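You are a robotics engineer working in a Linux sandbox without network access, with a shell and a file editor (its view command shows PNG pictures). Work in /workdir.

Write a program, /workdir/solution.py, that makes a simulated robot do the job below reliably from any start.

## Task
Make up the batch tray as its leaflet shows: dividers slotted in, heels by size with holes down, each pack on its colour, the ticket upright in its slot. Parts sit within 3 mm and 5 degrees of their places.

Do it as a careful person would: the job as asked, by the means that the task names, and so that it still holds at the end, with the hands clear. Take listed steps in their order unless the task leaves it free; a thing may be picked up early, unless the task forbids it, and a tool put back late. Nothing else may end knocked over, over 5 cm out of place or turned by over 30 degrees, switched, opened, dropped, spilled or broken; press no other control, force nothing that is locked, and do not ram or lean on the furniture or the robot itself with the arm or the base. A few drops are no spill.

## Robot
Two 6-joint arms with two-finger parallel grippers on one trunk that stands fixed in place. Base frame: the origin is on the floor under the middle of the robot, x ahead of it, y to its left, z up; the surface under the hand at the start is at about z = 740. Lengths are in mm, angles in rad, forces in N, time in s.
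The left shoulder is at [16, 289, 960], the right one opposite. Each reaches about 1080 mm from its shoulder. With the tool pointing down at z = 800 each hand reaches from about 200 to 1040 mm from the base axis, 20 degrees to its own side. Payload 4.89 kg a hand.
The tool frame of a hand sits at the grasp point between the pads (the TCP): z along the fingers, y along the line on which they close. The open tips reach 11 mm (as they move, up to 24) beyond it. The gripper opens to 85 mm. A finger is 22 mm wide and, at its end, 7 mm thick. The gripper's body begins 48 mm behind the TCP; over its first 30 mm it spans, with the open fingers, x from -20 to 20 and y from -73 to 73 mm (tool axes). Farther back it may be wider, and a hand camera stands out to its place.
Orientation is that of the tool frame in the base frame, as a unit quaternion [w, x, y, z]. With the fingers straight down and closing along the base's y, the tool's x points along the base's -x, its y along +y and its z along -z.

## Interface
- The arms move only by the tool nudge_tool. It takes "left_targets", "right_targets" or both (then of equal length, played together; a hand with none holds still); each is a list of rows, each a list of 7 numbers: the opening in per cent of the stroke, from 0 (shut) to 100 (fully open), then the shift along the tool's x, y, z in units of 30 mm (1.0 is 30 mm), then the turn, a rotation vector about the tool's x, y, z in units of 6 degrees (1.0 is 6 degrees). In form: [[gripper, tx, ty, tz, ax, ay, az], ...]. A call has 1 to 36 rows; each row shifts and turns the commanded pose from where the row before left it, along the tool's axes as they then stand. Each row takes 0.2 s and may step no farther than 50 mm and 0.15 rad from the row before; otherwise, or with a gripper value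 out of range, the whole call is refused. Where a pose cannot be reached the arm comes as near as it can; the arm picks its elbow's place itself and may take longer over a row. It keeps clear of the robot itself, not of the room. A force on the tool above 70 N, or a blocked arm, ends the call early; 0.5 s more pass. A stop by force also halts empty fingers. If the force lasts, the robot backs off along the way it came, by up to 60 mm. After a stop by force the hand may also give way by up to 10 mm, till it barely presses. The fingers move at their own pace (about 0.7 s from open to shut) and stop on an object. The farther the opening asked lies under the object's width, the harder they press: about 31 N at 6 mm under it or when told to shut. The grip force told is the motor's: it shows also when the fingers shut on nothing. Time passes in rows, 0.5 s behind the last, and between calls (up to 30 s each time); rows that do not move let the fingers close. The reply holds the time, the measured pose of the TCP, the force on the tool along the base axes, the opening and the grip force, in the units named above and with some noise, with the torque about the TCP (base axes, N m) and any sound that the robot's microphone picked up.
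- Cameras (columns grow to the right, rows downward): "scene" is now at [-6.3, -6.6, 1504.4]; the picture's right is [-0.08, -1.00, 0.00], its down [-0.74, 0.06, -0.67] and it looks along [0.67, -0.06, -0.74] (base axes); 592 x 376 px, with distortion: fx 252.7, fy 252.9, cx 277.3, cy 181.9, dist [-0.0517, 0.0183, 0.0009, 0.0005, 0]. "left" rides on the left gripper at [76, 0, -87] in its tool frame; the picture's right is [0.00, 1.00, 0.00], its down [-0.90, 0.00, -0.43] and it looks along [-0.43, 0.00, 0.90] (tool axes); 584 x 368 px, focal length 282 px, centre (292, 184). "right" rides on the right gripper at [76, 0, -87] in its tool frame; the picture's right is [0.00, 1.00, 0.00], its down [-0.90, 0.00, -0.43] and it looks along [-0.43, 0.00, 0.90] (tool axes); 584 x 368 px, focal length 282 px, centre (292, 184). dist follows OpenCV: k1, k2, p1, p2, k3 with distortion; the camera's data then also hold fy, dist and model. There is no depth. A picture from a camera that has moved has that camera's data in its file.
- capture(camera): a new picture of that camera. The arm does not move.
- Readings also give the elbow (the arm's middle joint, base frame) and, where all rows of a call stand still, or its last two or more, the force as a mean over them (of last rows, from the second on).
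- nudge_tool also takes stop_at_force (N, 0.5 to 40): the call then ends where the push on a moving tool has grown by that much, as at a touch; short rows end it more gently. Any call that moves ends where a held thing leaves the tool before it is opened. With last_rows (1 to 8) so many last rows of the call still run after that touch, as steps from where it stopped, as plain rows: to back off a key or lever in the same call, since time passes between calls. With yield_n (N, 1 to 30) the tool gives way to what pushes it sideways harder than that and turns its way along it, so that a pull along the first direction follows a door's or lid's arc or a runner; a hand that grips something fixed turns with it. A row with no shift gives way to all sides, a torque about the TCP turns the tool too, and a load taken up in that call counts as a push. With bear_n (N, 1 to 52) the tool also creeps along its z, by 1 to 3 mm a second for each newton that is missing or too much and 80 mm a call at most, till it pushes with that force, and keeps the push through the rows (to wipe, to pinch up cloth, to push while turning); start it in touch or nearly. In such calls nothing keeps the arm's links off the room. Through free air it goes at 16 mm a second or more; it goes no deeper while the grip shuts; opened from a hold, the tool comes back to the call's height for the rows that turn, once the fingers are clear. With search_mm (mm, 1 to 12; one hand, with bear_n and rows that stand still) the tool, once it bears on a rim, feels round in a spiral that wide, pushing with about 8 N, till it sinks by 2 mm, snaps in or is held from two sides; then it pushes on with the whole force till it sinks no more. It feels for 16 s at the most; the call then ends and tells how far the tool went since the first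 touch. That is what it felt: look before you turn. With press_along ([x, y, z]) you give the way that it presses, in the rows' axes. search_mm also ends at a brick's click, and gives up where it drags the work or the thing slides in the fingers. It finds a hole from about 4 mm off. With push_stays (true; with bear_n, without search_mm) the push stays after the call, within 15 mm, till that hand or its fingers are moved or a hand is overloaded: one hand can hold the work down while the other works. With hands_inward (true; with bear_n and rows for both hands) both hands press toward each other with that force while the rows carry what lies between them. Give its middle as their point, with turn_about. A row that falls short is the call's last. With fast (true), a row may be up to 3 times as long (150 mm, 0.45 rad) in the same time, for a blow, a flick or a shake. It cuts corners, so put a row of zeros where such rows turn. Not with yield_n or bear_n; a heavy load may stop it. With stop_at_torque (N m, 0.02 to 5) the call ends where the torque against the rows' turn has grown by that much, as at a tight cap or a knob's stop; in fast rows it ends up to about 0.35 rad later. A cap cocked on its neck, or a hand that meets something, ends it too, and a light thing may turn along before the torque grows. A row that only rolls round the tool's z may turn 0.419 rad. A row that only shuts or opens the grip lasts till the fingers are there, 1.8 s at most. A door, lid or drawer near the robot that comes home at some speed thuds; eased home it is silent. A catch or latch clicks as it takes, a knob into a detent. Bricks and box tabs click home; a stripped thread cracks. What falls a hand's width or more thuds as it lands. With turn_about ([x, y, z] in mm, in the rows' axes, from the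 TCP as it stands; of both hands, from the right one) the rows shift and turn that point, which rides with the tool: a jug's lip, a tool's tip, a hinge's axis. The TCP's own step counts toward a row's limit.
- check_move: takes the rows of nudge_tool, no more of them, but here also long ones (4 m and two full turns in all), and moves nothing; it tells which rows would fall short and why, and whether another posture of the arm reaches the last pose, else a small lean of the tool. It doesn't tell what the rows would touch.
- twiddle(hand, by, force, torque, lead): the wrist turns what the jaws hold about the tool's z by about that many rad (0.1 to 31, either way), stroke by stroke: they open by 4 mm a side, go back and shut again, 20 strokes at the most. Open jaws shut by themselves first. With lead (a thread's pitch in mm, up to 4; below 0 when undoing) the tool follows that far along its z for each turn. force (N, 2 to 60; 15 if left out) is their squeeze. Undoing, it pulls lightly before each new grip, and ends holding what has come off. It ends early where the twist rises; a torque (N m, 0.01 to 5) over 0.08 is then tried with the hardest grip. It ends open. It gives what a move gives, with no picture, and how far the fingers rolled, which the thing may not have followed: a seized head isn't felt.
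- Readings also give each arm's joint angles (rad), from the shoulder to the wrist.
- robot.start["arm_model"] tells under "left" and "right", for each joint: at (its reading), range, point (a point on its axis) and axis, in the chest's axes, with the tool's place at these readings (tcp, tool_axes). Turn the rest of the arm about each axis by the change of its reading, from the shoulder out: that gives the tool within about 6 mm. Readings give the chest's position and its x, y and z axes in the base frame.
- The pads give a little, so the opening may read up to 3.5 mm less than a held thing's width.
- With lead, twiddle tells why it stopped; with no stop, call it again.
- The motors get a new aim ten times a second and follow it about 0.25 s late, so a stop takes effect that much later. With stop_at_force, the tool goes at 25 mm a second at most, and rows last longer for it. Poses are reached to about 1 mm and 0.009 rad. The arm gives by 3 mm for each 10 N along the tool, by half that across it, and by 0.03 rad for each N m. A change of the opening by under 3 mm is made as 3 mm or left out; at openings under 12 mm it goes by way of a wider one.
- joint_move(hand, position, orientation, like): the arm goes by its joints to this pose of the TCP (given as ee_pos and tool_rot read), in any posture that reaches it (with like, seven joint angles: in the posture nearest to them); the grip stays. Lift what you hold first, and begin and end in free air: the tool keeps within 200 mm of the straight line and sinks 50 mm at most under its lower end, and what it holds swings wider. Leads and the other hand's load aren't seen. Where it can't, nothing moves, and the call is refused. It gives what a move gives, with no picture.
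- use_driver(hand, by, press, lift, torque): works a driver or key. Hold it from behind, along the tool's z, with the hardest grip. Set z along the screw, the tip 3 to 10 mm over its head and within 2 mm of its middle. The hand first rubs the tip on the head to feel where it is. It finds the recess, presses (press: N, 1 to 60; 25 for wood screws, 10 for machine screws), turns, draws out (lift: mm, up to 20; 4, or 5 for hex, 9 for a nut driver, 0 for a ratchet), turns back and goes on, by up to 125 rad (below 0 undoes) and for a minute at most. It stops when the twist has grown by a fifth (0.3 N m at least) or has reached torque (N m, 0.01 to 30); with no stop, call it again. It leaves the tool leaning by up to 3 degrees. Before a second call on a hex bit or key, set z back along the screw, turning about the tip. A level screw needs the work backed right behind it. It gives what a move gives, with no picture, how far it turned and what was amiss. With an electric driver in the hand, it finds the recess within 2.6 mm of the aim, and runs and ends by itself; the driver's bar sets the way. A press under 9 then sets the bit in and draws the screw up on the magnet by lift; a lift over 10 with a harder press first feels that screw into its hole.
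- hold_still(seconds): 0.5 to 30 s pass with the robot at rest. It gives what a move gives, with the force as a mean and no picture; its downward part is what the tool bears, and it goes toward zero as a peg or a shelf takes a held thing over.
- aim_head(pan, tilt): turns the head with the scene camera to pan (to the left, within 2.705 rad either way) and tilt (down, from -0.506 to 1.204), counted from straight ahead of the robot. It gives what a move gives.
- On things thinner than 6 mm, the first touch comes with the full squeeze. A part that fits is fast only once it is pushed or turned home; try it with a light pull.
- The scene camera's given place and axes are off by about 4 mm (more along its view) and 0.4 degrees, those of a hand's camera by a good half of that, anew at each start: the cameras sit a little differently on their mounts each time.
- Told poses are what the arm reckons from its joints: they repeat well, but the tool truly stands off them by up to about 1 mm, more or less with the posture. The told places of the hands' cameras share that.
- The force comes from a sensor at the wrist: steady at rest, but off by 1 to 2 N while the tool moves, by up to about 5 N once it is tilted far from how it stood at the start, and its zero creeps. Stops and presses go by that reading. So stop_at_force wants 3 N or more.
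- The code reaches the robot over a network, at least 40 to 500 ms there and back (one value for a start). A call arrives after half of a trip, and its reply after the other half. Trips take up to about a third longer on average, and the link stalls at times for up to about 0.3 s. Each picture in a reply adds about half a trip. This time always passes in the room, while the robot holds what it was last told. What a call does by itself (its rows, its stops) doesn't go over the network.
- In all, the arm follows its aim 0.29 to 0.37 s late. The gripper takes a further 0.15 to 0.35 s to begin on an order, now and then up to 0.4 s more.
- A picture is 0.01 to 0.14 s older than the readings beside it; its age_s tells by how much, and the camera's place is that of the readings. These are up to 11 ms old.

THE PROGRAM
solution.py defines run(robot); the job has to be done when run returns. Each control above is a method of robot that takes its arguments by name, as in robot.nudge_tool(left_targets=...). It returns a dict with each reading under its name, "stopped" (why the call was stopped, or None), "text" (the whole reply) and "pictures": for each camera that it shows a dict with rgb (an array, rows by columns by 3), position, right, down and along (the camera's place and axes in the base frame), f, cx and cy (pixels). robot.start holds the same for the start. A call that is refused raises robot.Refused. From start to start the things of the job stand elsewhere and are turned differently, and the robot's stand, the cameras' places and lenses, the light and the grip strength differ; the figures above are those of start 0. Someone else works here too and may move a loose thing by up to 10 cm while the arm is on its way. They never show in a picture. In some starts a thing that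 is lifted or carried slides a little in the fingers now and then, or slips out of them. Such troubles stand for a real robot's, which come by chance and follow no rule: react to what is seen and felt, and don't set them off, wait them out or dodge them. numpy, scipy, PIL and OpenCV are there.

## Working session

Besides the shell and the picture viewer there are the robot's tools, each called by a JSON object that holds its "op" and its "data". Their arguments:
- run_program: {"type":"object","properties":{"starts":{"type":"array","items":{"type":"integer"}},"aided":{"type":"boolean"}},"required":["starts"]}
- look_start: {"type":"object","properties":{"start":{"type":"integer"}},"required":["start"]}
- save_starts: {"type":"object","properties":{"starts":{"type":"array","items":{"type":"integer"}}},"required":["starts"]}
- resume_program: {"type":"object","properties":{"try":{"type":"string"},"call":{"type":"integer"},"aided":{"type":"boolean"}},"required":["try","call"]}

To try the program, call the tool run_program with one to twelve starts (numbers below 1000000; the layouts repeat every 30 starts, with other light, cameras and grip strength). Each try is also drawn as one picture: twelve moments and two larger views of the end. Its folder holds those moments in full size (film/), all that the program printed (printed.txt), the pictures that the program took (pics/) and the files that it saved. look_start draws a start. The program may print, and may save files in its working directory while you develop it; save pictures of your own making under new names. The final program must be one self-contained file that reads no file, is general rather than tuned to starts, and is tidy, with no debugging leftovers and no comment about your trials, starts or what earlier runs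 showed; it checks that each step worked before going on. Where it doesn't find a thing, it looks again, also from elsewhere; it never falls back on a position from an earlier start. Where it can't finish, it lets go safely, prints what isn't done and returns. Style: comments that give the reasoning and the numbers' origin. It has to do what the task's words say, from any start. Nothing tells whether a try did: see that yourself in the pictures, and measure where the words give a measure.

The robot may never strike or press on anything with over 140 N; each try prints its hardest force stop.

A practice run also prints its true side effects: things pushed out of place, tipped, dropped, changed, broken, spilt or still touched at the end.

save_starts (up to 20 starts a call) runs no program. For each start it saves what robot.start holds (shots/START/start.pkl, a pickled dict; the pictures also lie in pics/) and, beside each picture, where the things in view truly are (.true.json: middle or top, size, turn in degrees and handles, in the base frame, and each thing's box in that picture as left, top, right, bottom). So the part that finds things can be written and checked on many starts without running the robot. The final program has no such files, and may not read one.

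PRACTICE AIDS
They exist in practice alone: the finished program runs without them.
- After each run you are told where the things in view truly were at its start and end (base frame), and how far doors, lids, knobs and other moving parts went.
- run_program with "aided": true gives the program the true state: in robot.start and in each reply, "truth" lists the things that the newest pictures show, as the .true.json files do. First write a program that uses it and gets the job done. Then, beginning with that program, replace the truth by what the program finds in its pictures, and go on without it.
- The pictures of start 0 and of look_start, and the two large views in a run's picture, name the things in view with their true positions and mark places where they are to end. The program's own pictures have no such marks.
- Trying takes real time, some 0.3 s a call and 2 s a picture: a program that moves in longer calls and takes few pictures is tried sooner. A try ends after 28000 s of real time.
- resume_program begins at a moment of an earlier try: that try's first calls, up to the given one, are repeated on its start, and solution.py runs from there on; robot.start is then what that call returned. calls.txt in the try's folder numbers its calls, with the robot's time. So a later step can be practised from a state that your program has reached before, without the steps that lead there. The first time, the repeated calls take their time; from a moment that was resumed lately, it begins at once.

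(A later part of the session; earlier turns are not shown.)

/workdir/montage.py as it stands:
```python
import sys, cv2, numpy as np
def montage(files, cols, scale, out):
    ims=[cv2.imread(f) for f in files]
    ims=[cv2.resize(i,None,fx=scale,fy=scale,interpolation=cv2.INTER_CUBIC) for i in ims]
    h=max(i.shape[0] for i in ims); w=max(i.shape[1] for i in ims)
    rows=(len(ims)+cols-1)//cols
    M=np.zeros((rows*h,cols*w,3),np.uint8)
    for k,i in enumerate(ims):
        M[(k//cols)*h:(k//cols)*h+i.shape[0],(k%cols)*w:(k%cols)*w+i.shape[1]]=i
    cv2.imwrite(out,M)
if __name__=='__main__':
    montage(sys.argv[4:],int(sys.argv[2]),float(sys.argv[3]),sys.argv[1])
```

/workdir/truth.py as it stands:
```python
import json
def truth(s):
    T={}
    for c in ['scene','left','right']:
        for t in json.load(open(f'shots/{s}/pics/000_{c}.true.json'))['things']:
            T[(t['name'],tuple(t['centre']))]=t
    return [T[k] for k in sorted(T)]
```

View /workdir/v/sc0.png

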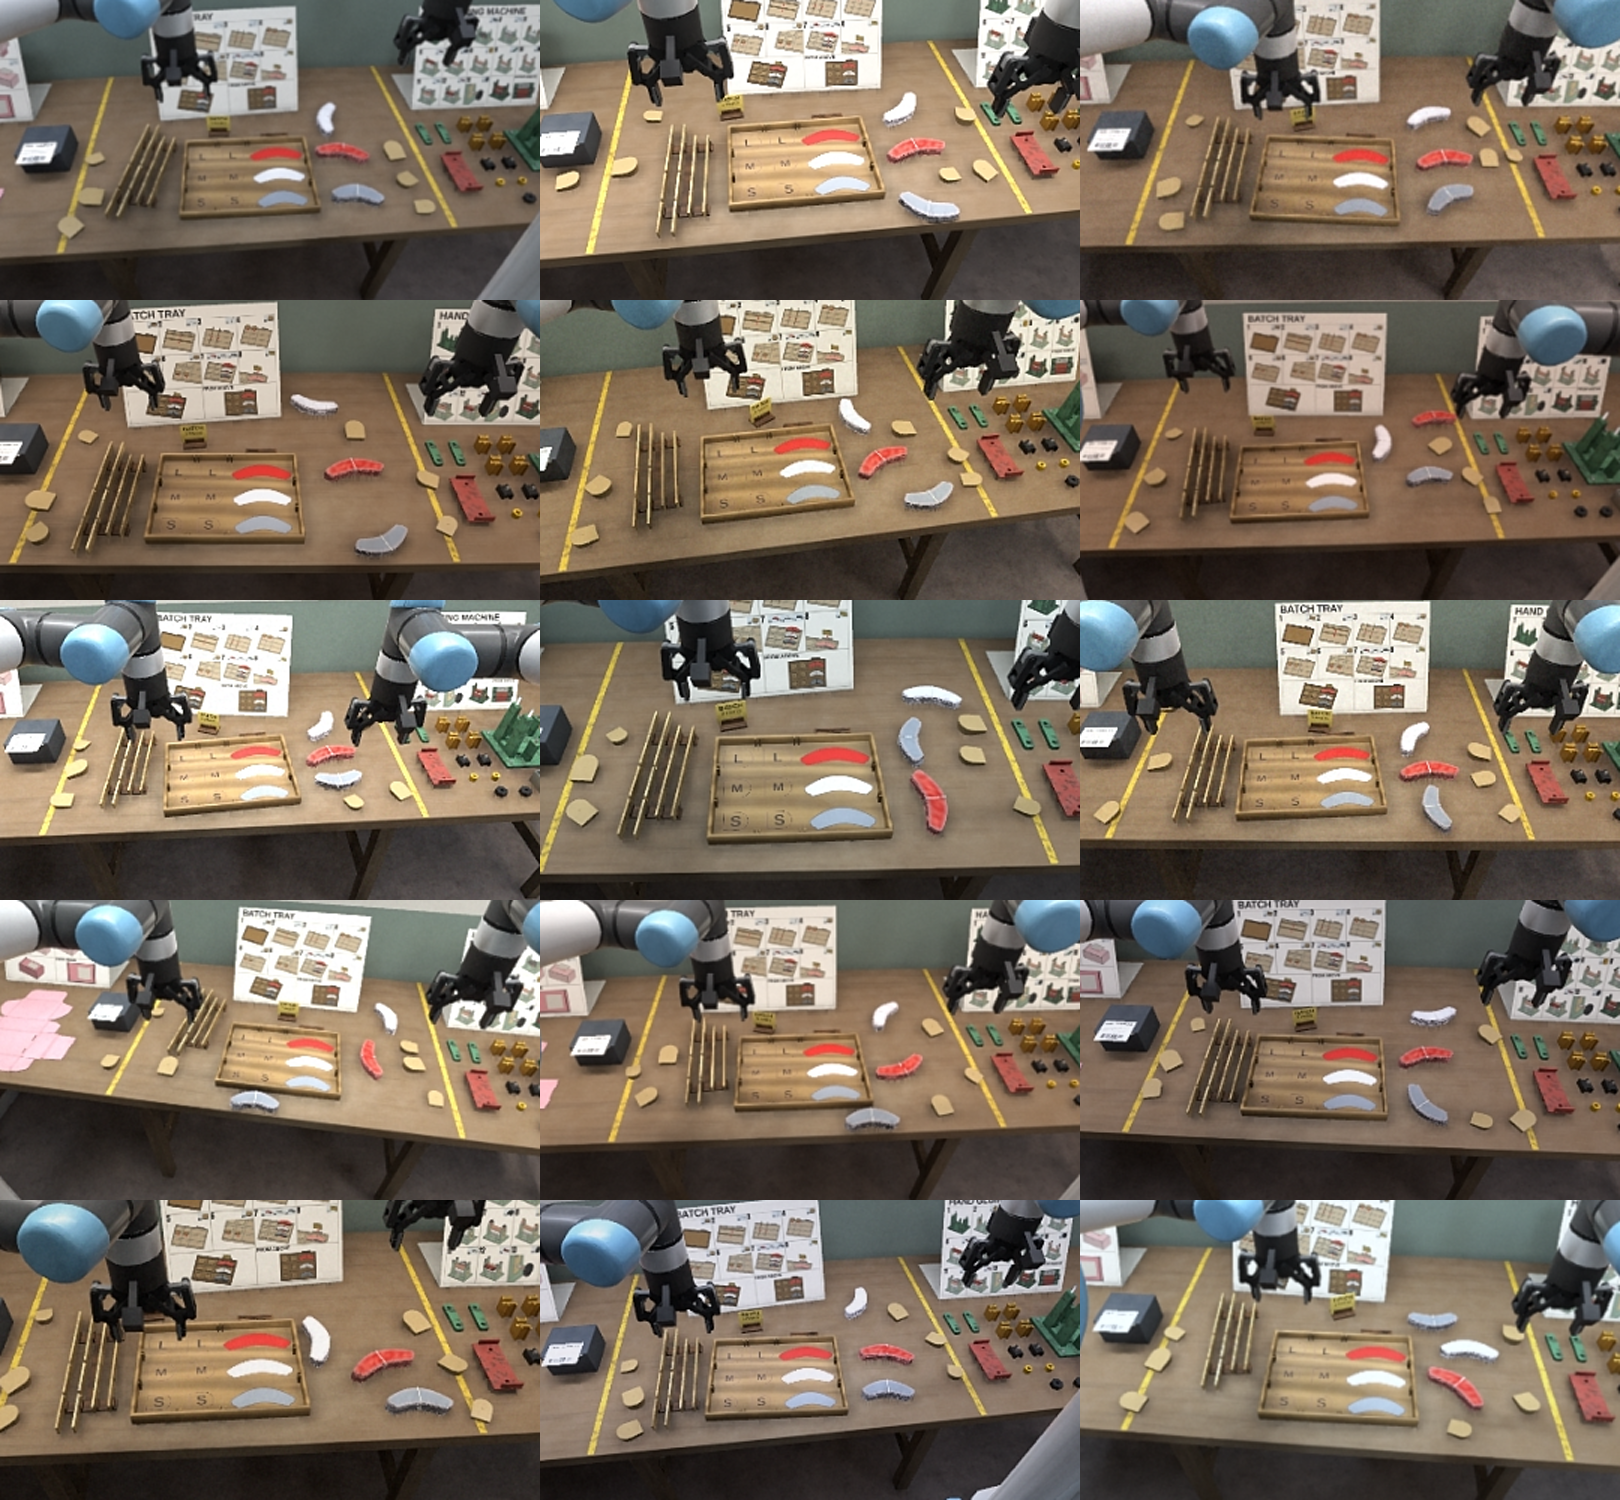

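```bash
cd /workdir; python3 - <<'EOF'
from truth import truth
import pickle, numpy as np, collections
R=collections.defaultdict(list)
for s in range(30):
    T=truth(s)
    d=pickle.load(open(f'shots/{s}/start.pkl','rb'))
    g=lambda n:[t for t in T if n in t['name']]
    try:
      tr=g('tray')[0]; rk=g('rack')[0]; tk=g('ticket')[0]
    except IndexError:
      print(s,[t['name'] for t in T]); continue
    print(s,'tray',tr['centre'],tr['yaw'],'rack',rk['centre'][:2],rk['yaw'],'tk',tk['centre'][:2],tk['yaw'],'L',d['left_ee_pos'],'R',d['right_ee_pos'],d['head pan, tilt'])
    for t in T:
        R[t['name']].append(t['centre']+t['size']+[t['tilt']]+[t['centre'][0]-tr['centre'][0],t['centre'][1]-tr['centre'][1]])
np.set_printoptions(suppress=True,linewidth=200)
for k,v in R.items():
    v=np.array(v); print(k,len(v),'\n  ',v.min(0),'\n  ',v.max(0))
EOF

```

```text
0 tray [651.0, -49.0, 754.0] -91.0 rack [681.0, 216.0] -102.0 tk [825.0, 22.0] -95.0 L [641.1, 83.4, 1017.0] R [629.1, -404.7, 1084.9] [-0.084, 0.833]
1 tray [707.0, -110.0, 754.0] -90.0 rack [680.0, 152.0] -91.0 tk [894.0, 49.0] -84.0 L [553.6, 88.2, 1073.9] R [468.1, -421.2, 1077.0] [-0.103, 0.827]
2 tray [580.0, -2.0, 754.0] -94.0 rack [617.0, 255.0] -92.0 tk [766.0, 61.0] -77.0 L [554.3, 81.7, 982.3] R [529.2, -323.7, 1034.2] [-0.023, 0.883]
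3 tray [632.0, 52.0, 754.0] -90.0 rack [629.0, 311.0] -92.0 tk [812.0, 141.0] -84.0 L [668.6, 235.3, 981.6] R [548.0, -346.4, 1065.8] [-0.007, 0.813]
4 tray [657.0, -60.0, 754.0] -90.0 rack [686.0, 211.0] -87.0 tk [844.0, -52.0] -59.0 L [644.6, 51.0, 1009.6] R [490.8, -353.0, 1078.5] [-0.147, 0.846]
5 tray [648.0, 52.0, 754.0] -89.0 rack [682.0, 305.0] -85.0 tk [846.0, 163.0] -94.0 L [714.1, 254.9, 998.3] R [593.9, -343.1, 1008.1] [-0.038, 0.833]
6 tray [782.0, -2.0, 754.0] -86.0 rack [827.0, 261.0] -91.0 tk [975.0, 52.0] -110.0 L [633.7, 135.9, 998.3] R [606.1, -304.1, 992.6] [-0.065, 0.764]
7 tray [590.0, -23.0, 754.0] -89.0 rack [621.0, 249.0] -93.0 tk [767.0, 116.0] -77.0 L [585.5, 110.3, 991.2] R [539.2, -405.7, 1005.5] [-0.021, 0.869]
8 ['banded pack of grey covers', 'banded pack of red covers', 'banded pack of white covers', 'feed plate', 'large bare heel', 'large bare heel', 'long divider', 'long divider', 'medium bare heel', 'medium bare heel', 'short divider', 'short divider', 'small bare heel', 'small bare heel', 'wooden batch tray', 'yellow batch ticket']
9 ['banded pack of grey covers', 'banded pack of red covers', 'banded pack of white covers', 'feed plate', 'large bare heel', 'large bare heel', 'long divider', 'long divider', 'medium bare heel', 'medium bare heel', 'short divider', 'short divider', 'small bare heel', 'small bare heel', 'wooden batch tray', 'yellow batch ticket']
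10 tray [707.0, -60.0, 754.0] -90.0 rack [751.0, 189.0] -86.0 tk [881.0, 37.0] -105.0 L [641.9, 114.0, 986.1] R [591.9, -394.8, 1027.8] [-0.042, 0.815]
11 tray [644.0, 65.0, 754.0] -90.0 rack [655.0, 305.0] -90.0 tk [826.0, 112.0] -74.0 L [589.6, 223.3, 1000.1] R [576.8, -300.8, 1052.5] [0.044, 0.845]
12 tray [692.0, 11.0, 754.0] -89.0 rack [698.0, 268.0] -88.0 tk [864.0, 165.0] -86.0 L [548.9, 110.2, 981.1] R [656.9, -327.0, 1058.9] [-0.052, 0.829]
13 tray [633.0, -43.0, 754.0] -94.0 rack [655.0, 205.0] -90.0 tk [824.0, 11.0] -87.0 L [545.2, 130.3, 1008.9] R [583.3, -480.4, 1042.0] [-0.117, 0.852]
14 ['banded pack of grey covers', 'banded pack of red covers', 'banded pack of white covers', 'feed plate', 'large bare heel', 'large bare heel', 'long divider', 'long divider', 'medium bare heel', 'medium bare heel', 'short divider', 'short divider', 'small bare heel', 'small bare heel', 'wooden batch tray', 'yellow batch ticket']
15 tray [717.0, -66.0, 754.0] -80.0 rack [815.0, 197.0] -92.0 tk [929.0, 5.0] -88.0 L [552.8, 92.9, 1057.0] R [600.5, -363.3, 1081.9] [-0.059, 0.768]
16 ['banded pack of grey covers', 'banded pack of red covers', 'banded pack of white covers', 'feed plate', 'large bare heel', 'large bare heel', 'long divider', 'long divider', 'medium bare heel', 'medium bare heel', 'short divider', 'short divider', 'small bare heel', 'small bare heel', 'wooden batch tray', 'yellow batch ticket']
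17 tray [673.0, 78.0, 754.0] 1.0 rack [687.0, 296.0] -92.0 tk [880.0, 140.0] -90.0 L [585.6, 193.6, 1022.9] R [573.0, -218.6, 1077.1] [0.117, 0.853]
18 tray [697.0, -7.0, 754.0] -90.0 rack [710.0, 302.0] -92.0 tk [885.0, 73.0] -89.0 L [576.9, 186.1, 988.7] R [587.7, -372.8, 1050.6] [0.01, 0.792]
19 ['banded pack of grey covers', 'banded pack of red covers', 'banded pack of white covers', 'feed plate', 'large bare heel', 'large bare heel', 'long divider', 'long divider', 'medium bare heel', 'medium bare heel', 'short divider', 'short divider', 'small bare heel', 'small bare heel', 'wooden batch tray', 'yellow batch ticket']
20 tray [585.0, 12.0, 754.0] -90.0 rack [575.0, 276.0] -95.0 tk [794.0, 150.0] -56.0 L [608.1, 204.9, 1061.2] R [532.2, -287.4, 1031.0] [-0.014, 0.866]
21 tray [777.0, 115.0, 754.0] -90.0 rack [805.0, 355.0] -90.0 tk [951.0, 156.0] -87.0 L [665.4, 255.7, 1083.8] R [585.0, -209.2, 986.3] [0.087, 0.766]
22 ['banded pack of grey covers', 'banded pack of red covers', 'banded pack of white covers', 'feed plate', 'large bare heel', 'large bare heel', 'long divider', 'long divider', 'medium bare heel', 'medium bare heel', 'short divider', 'short divider', 'small bare heel', 'small bare heel', 'wooden batch tray', 'yellow batch ticket']
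23 tray [608.0, 38.0, 754.0] -92.0 rack [650.0, 308.0] -85.0 tk [819.0, 78.0] -94.0 L [656.3, 213.4, 1006.4] R [524.5, -280.5, 1048.8] [0.021, 0.866]
24 ['banded pack of grey covers', 'banded pack of red covers', 'banded pack of white covers', 'feed plate', 'large bare heel', 'large bare heel', 'long divider', 'long divider', 'medium bare heel', 'medium bare heel', 'short divider', 'short divider', 'small bare heel', 'small bare heel', 'wooden batch tray', 'yellow batch ticket']
25 ['banded pack of grey covers', 'banded pack of red covers', 'banded pack of white covers', 'feed plate', 'large bare heel', 'large bare heel', 'long divider', 'long divider', 'medium bare heel', 'medium bare heel', 'short divider', 'short divider', 'small bare heel', 'small bare heel', 'wooden batch tray', 'yellow batch ticket']
26 tray [689.0, 106.0, 754.0] 91.0 rack [785.0, 371.0] -84.0 tk [894.0, 218.0] -81.0 L [638.2, 337.3, 985.9] R [615.9, -194.4, 1082.0] [0.012, 0.796]
27 ['banded pack of grey covers', 'banded pack of red covers', 'banded pack of white covers', 'feed plate', 'large bare heel', 'large bare heel', 'long divider', 'long divider', 'medium bare heel', 'medium bare heel', 'short divider', 'short divider', 'small bare heel', 'small bare heel', 'wooden batch tray', 'yellow batch ticket']
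28 tray [726.0, -103.0, 754.0] -92.0 rack [799.0, 147.0] -87.0 tk [920.0, 37.0] -106.0 L [551.3, 98.6, 1017.2] R [494.2, -419.2, 1058.7] [-0.061, 0.773]
29 tray [657.0, 52.0, 754.0] -92.0 rack [640.0, 313.0] -89.0 tk [860.0, 89.0] -106.0 L [542.9, 139.0, 1082.6] R [610.6, -247.6, 1048.7] [0.045, 0.85]
banded pack of grey covers 21 
   [ 495. -400.  751.  128.   50.   22.    0. -175. -381.] 
   [ 729. -191.  751.  128.   50.   22.    0.  107. -155.]
banded pack of red covers 21 
   [ 538. -385.  751.  146.   49.   22.    0.  -52. -407.] 
   [ 968. -154.  751.  146.   49.   22.    0.  271. -232.]
banded pack of white covers 21 
   [ 752. -395.  751.  136.   50.   22.    0.   60. -336.] 
   [1014. -176.  751.  136.   50.   22.    0.  322. -211.]
divider rack 21 
   [575. 147. 747. 110. 214.  15.   0. -27. 218.] 
   [827. 371. 747. 110. 214.  15.   0.  98. 309.]
large bare heel 42 
   [ 549. -551.  751.   60.   51.   22.    0.  -50. -463.] 
   [990. 517. 751.  60.  51.  22.   0. 244. 469.]
long divider 42 
   [577. 162. 757. 319.   4.  22.   0. -27. 233.] 
   [828. 415. 757. 319.   4.  22.   0.  99. 354.]
medium bare heel 42 
   [ 454. -548.  749.   53.   45.   19.    0. -140. -485.] 
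   [855. 517. 749.  53.  45.  19.   0. 198. 531.]
short divider 42 
   [571. 103. 757. 233.   4.  22.   0. -28. 173.] 
   [827. 356. 757. 233.   4.  22.   0. 100. 294.]
small bare heel 42 
   [ 475. -516.  748.   46.   39.   16.    0. -141. -513.] 
   [972. 485. 748.  46.  39.  16.   0. 246. 445.]
wooden batch tray 21 
   [ 580. -110.  754.  336.  264.   28.    0.    0.    0.] 
   [782. 115. 754. 336. 264.  28.   0.   0.   0.]
yellow batch ticket 21 
   [766. -52. 775.  66.   2.  55.   0. 172.   8.] 
   [975. 218. 775.  66.   2.  55.   0. 212. 159.]
```

View /workdir/v/sc1.png

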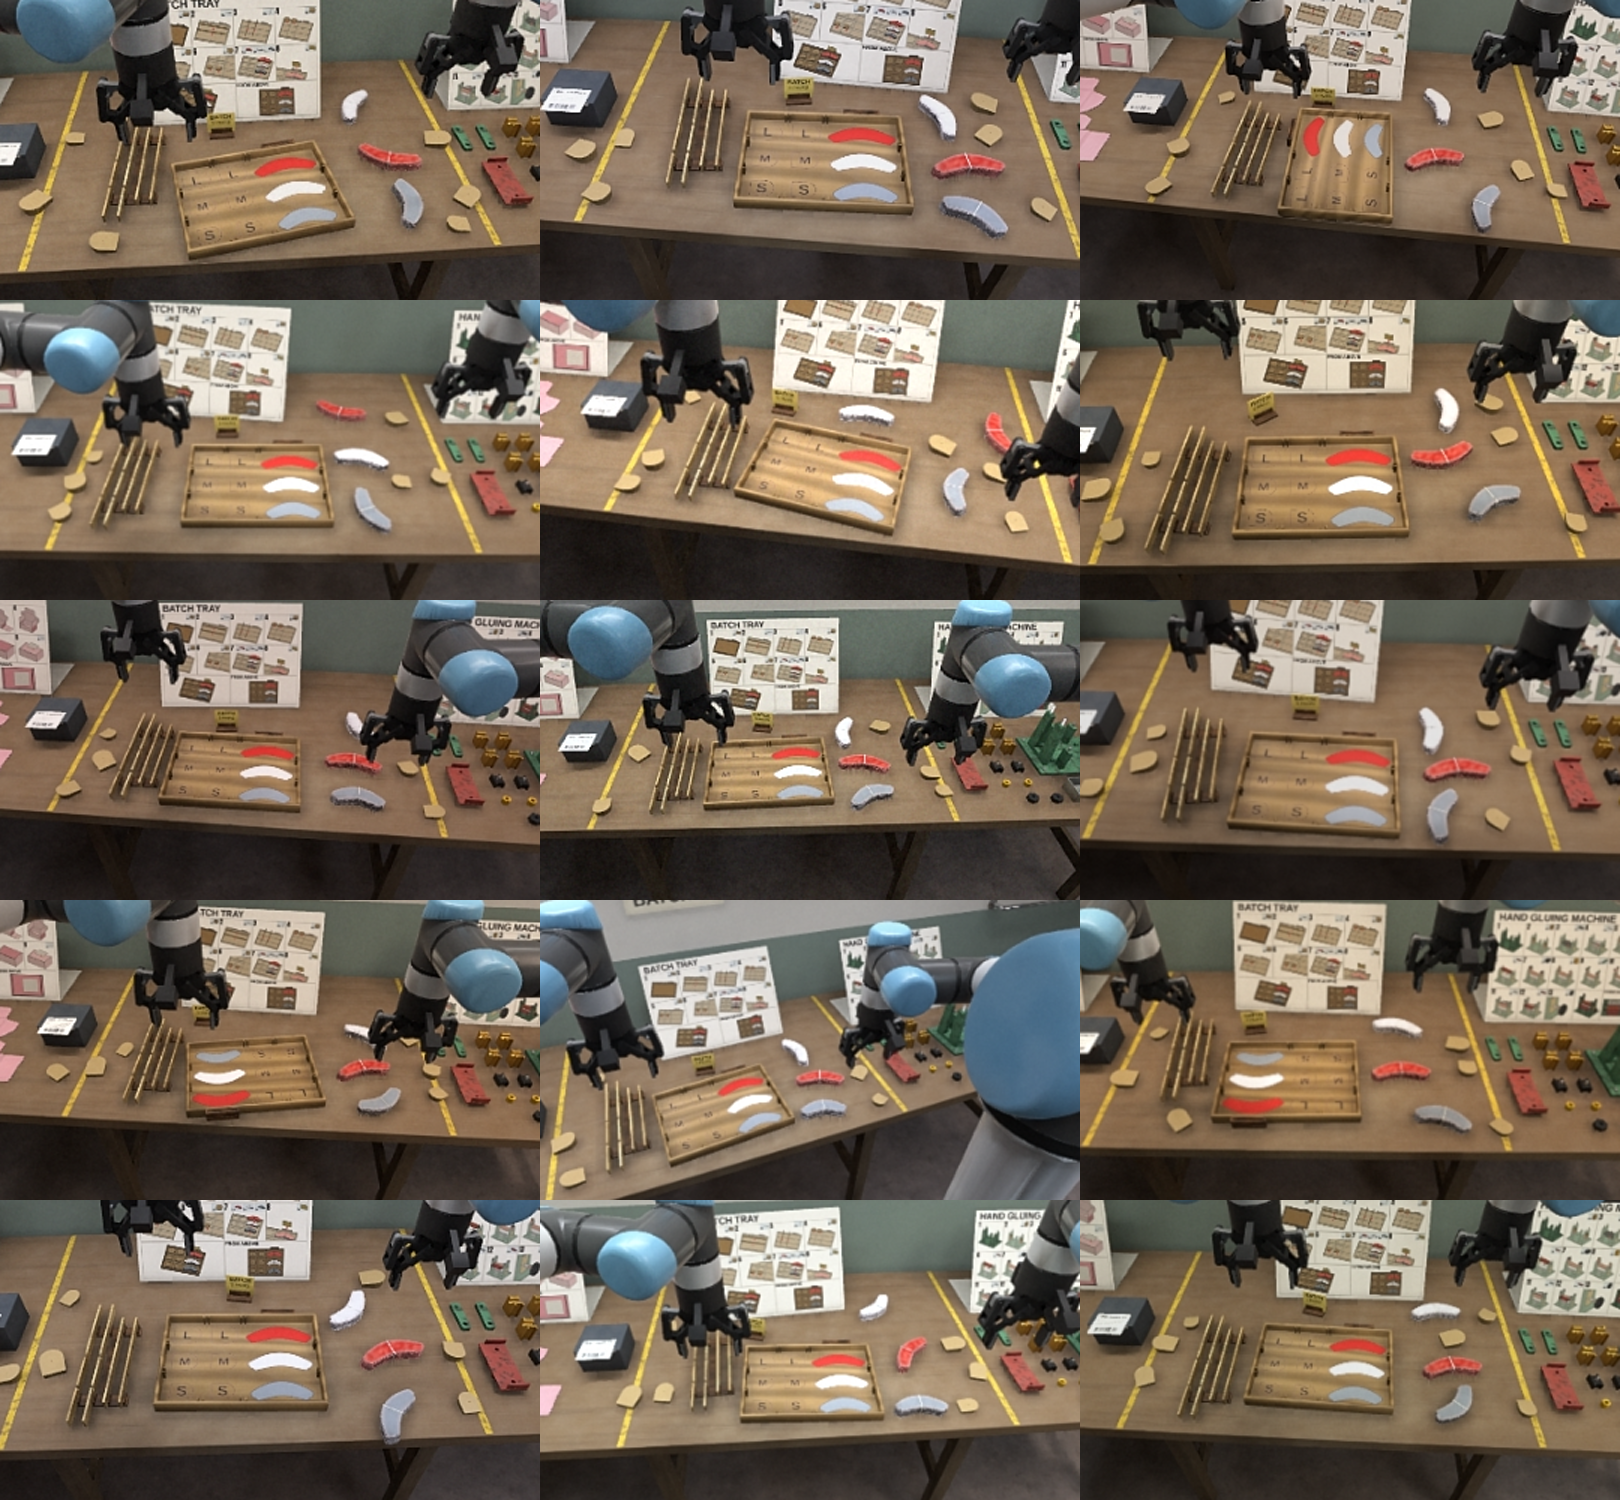

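```bash
cd /workdir; mkdir -p dev; cat > dev/base.py <<'EOF'
import numpy as np, cv2, pickle, time
from scipy.spatial.transform import Rotation as Rot

def quat_R(q):
    return Rot.from_quat([q[1], q[2], q[3], q[0]]).as_matrix()

def R_quat(R):
    x, y, z, w = Rot.from_matrix(R).as_quat()
    return [float(w), float(x), float(y), float(z)]

def Rz(a):
    c, s = np.cos(a), np.sin(a)
    return np.array([[c, -s, 0], [s, c, 0], [0, 0, 1.]])

def Ry(a):
    c, s = np.cos(a), np.sin(a)
    return np.array([[c, 0, s], [0, 1, 0], [-s, 0, c]])

DOWN = np.diag([-1., 1, -1])
def down(yaw=0., pitch=0.):
    "pitch>0: the fingers lean forward (away from camera side)"
    return Rz(yaw) @ Ry(-pitch) @ DOWN

CAM_P = np.array([76., 0, -87])
CAM_TILT = np.arctan2(0.43, 0.903)

class Bot:
    def __init__(s, robot):
        s.r = robot; s.last = robot.start
        s.grip = {'left': 100., 'right': 100.}
        s.n = 0
    def pose(s, h):
        return np.array(s.last[h + '_ee_pos'], float), quat_R(s.last[h + '_tool_rot'])
    def rows(s, h, way, grip=None, step=45., turn=0.14):
        p, R = s.pose(h); g = s.grip[h] if grip is None else grip
        rows = []
        for p1, R1 in way:
            p1 = np.array(p1, float)
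            w = Rot.from_matrix(R.T @ R1).as_rotvec()
            n = max(1, int(np.ceil(max(np.linalg.norm(p1 - p) / step, np.linalg.norm(w) / turn))))
            d = (p1 - p) / n; dR = Rot.from_rotvec(w / n).as_matrix()
            for i in range(n):
                rows.append([float(g)] + list(R.T @ d / 30) + list(np.degrees(w / n) / 6))
                R = R @ dR
            p = p1
        s.grip[h] = g
        return [[float(v) for v in r] for r in rows]
    def move(s, h, p, R, grip=None, step=45., turn=0.14, **kw):
        rows = s.rows(h, [(p, R)], grip, step, turn)
        for i in range(0, len(rows), 36):
            s.last = s.r.nudge_tool(**{h + '_targets': rows[i:i + 36]}, **kw)
            if s.last['stopped']:
                print('STOPPED', s.last['stopped']); break
        q, Q = s.pose(h)
        print(h, 'to', np.round(p, 1), 'err', np.round(q - p, 2), np.round(np.degrees(Rot.from_matrix(Q @ R.T).as_rotvec()), 2), 't', s.last['clock'], 'pics', list(s.last.get('pictures', {})))
        return s.last
    def cam_at(s, h, cam_pos, yaw, look_pitch, **kw):
        "look_pitch: angle of the optical axis from straight down"
        R = down(yaw, look_pitch - CAM_TILT)
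        return s.move(h, np.array(cam_pos) - R @ CAM_P, R, **kw)
    def shot(s, h, name):
        r = s.r.capture(camera=h)
        s.last = r if 'left_ee_pos' in r else s.last
        pickle.dump(r, open(name + '.pkl', 'wb'))
        return r
EOF
cat > dev/e1.py <<'EOF'
def run(robot):
    b = Bot(robot)
    d = np.radians
    b.move('right', [500, -450, 1100], down())
    print(b.last['text']); print(list(b.last))
    b.cam_at('left', [700, 20, 1050], 0, d(55)); r=b.shot('left', 'leaf0')
    print(r['text']); print(list(r))
    b.cam_at('left', [760, 20, 1020], 0, d(55)); b.shot('left', 'leaf1')
    for i,(y,z) in enumerate([(110,1040),(0,1040),(-90,1040),(-90,970),(0,970),(110,970)]):
        b.cam_at('left', [770, y, z], 0, d(60)); b.shot('left', f'leaf{i+2}')
    b.cam_at('left', [651, -49, 1050], 0, d(0)); b.shot('left', 'tray0')
    b.cam_at('left', [651, -49, 980], 0, d(0)); b.shot('left', 'tray1')
    b.cam_at('left', [681, 216, 1000], 0, d(0)); b.shot('left', 'rack0')
    b.cam_at('left', [681, 100, 950], d(78), d(35)); b.shot('left', 'rack1')
    b.cam_at('left', [601, 346, 920], 0, d(0)); b.shot('left', 'heel0')
EOF
cat dev/base.py dev/e1.py > solution.py
```

```text
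(no output)
```

{"op": "run_program", "data": {"starts": [0], "aided": true}}

```text
start 0: the program ran to its end; ended at 29 s after 27 calls; force stops 0; side effects: none; picture: runs/004_start0/film.png
truly, at the start (base frame, mm): wooden batch tray middle [651.0, -49.0, 754.0], turned -91.0 degrees; small bare heel middle [510.0, -474.0, 748.0], turned -98.0 degrees; small bare heel middle [734.0, 363.0, 748.0], turned 123.0 degrees; banded pack of grey covers middle [558.0, -315.0, 751.0], turned -101.0 degrees; medium bare heel middle [517.0, 378.0, 749.0], turned 51.0 degrees; medium bare heel middle [597.0, -457.0, 749.0], turned 116.0 degrees; banded pack of white covers middle [850.0, -297.0, 751.0], turned -16.0 degrees; large bare heel middle [702.0, -458.0, 751.0], turned 8.0 degrees; large bare heel middle [601.0, 346.0, 751.0], turned 88.0 degrees; banded pack of red covers middle [707.0, -313.0, 751.0], turned -106.0 degrees; long divider middle [690.0, 260.0, 757.0], turned -12.0 degrees; short divider middle [678.0, 201.0, 757.0], turned -12.0 degrees; long divider middle [684.0, 230.0, 757.0], turned -12.0 degrees; short divider middle [671.0, 172.0, 757.0], turned -12.0 degrees; yellow batch ticket middle [825.0, 22.0, 775.0], turned -95.0 degrees; divider rack middle [681.0, 216.0, 747.0], turned -102.0 degrees
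truly, at the end (base frame, mm): wooden batch tray middle [651.0, -49.0, 754.0], turned -91.0 degrees; small bare heel middle [510.0, -474.0, 748.0], turned -98.0 degrees; small bare heel middle [734.0, 363.0, 748.0], turned 123.0 degrees; banded pack of grey covers middle [558.0, -315.0, 751.0], turned -101.0 degrees; medium bare heel middle [517.0, 378.0, 749.0], turned 51.0 degrees; medium bare heel middle [597.0, -457.0, 749.0], turned 116.0 degrees; banded pack of white covers middle [850.0, -297.0, 751.0], turned -16.0 degrees; large bare heel middle [702.0, -458.0, 751.0], turned 8.0 degrees; large bare heel middle [601.0, 346.0, 751.0], turned 88.0 degrees; banded pack of red covers middle [707.0, -313.0, 751.0], turned -106.0 degrees; long divider middle [690.0, 260.0, 757.0], turned -12.0 degrees; short divider middle [678.0, 201.0, 757.0], turned -12.0 degrees; long divider middle [684.0, 230.0, 757.0], turned -12.0 degrees; short divider middle [671.0, 172.0, 757.0], turned -12.0 degrees; yellow batch ticket middle [825.0, 22.0, 775.0], turned -95.0 degrees; divider rack middle [681.0, 216.0, 747.0], turned -102.0 degrees
-0.1  0.6 -0.4] [ 0.   -0.23  0.  ] t 1.6 pics []
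clock: 1.6
left_ee_pos: [641.1, 83.3, 1017.0]
left_tool_rot: [0.0, 0.0, 1.0, 0.0]
left_ft_force: [0.4, 0.4, -0.5]
left_ft_torque: [-0.06, 0.07, 0.01]
left_gripper_width: 85.1
left_finger_force: 0.0
left_joint angles: [0.325, 0.428, 0.0, 1.37, 1.796, 1.571, 0.325]
left_elbow: [225.0, 357.2, 1347.0]
right_ee_pos: [499.9, -449.4, 1099.6]
right_tool_rot: [0.002, 0.0, 1.0, 0.0]
right_ft_force: [-0.3, 0.3, 0.3]
right_ft_torque: [-0.03, -0.04, -0.01]
right_gripper_width: 85.1
right_finger_force: 0.1
right_joint angles: [-0.377, -0.168, 0.0, 1.834, 1.67, 1.569, -0.377]
right_elbow: [-3.9, -387.1, 1379.0]
right joints allow a turn about the tool's z of: [3.316, -2.618]
chest position: [-0.0, -0.1, 960.0]
chest axes: [[1.0, -0.0001, 0.0], [0.0001, 1.0, 0.0001], [0.0, -0.0001, 1.0]]
head pan, tilt: [-0.084, 0.833]
['stopped', 'text', 'clock', 'left_ee_pos', 'left_tool_rot', 'left_ft_force', 'left_ft_torque', 'left_gripper_width', 'left_finger_force', 'left_joint angles', 'left_elbow', 'right_ee_pos', 'right_tool_rot', 'right_ft_force', 'right_ft_torque', 'right_gripper_width', 'right_finger_force', 'right_joint angles', 'right_elbow', "right joints allow a turn about the tool's z of", 'chest position', 'chest axes', 'head pan, tilt', 'truth', 'pictures']
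left to [ 809.    20.  1011.8] err [ 0.19 -0.2  -0.47] [0.11 0.24 0.03] t 3.2 pics []
taken
['stopped', 'text', 'taken', 'truth', 'pictures']
left to [869.   20.  981.8] err [-0.11  0.3  -0.07] [0.22 0.1  0.06] t 4.8 pics []
left to [ 881.9  110.  1011.4] err [-0.03  0.9  -0.12] [-0.44 -0.16 -0.14] t 6.5 pics []
left to [ 881.9    0.  1011.4] err [ 0.17 -0.9   0.08] [ 0.11 -0.12  0.03] t 8.6 pics []
left to [ 881.9  -90.  1011.4] err [ 0.07 -0.3  -0.32] [ 0.33 -0.01  0.1 ] t 10.2 pics []
left to [881.9 -90.  941.4] err [0.27 0.6  0.48] [-0.36 -0.27  0.01] t 11.8 pics []
left to [881.9   0.  941.4] err [-0.13  0.2  -0.72] [-0.22  0.24 -0.07] t 13.3 pics []
left to [881.9 110.  941.4] err [-0.13 -0.1   0.58] [ 0.07 -0.01 -0.22] t 15.1 pics []
left to [682.2 -49.  938.8] err [ 0.19 -0.8   0.02] [ 0.3  -0.28  0.28] t 18.0 pics []
left to [682.2 -49.  868.8] err [ 0.19 -0.3  -0.38] [-0.2   0.41  0.16] t 19.5 pics []
left to [712.2 216.  888.8] err [ 0.99 -0.1   0.82] [-0.05 -0.17 -0.22] t 22.0 pics []
left to [699.6 187.4 876.8] err [ 0.22 -0.11 -0.19] [ 0.16 -0.08  0.11] t 25.5 pics []
left to [632.2 346.  808.8] err [ 0.19 -0.2   0.32] [-0.05 -0.17 -0.22] t 28.8 pics []
```

```bash
cd /workdir; ls runs/004_start0 runs/004_start0/pics; cat runs/004_start0/calls.txt | cut -c1-200 | head -20; cd runs/004_start0/pics; python3 /workdir/montage.py /workdir/v/a.png 1 2.7 $(ls *_left.png | sed -n 2p); python3 /workdir/montage.py /workdir/v/b.png 2 1.5 $(ls *_left.png | sed -n 3,8p)
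```

```text
runs/004_start0:
calls.txt
film
film.png
heel0.pkl
leaf0.pkl
leaf1.pkl
leaf2.pkl
leaf3.pkl
leaf4.pkl
leaf5.pkl
leaf6.pkl
leaf7.pkl
pics
printed.txt
rack0.pkl
rack1.pkl
solution.py
tray0.pkl
tray1.pkl

runs/004_start0/pics:
000_left.json
000_left.png
000_right.json
000_right.png
000_scene.json
000_scene.png
003_left.json
003_left.png
005_left.json
005_left.png
008_left.json
008_left.png
010_left.json
010_left.png
012_left.json
012_left.png
015_left.json
015_left.png
017_left.json
017_left.png
019_left.json
019_left.png
022_left.json
022_left.png
024_left.json
024_left.png
026_left.json
026_left.png
029_left.json
029_left.png
031_left.json
031_left.png
1 1.6 s nudge_tool
2 3.2 s nudge_tool
3 3.4 s capture
4 4.8 s nudge_tool
5 5.0 s capture
6 6.5 s nudge_tool
7 6.8 s capture
8 8.6 s nudge_tool
9 8.8 s capture
10 10.2 s nudge_tool
11 10.4 s capture
12 11.8 s nudge_tool
13 12.0 s capture
14 13.3 s nudge_tool
15 13.5 s capture
16 15.1 s nudge_tool
17 15.3 s capture
18 18.0 s nudge_tool
19 18.2 s capture
20 19.5 s nudge_tool
```

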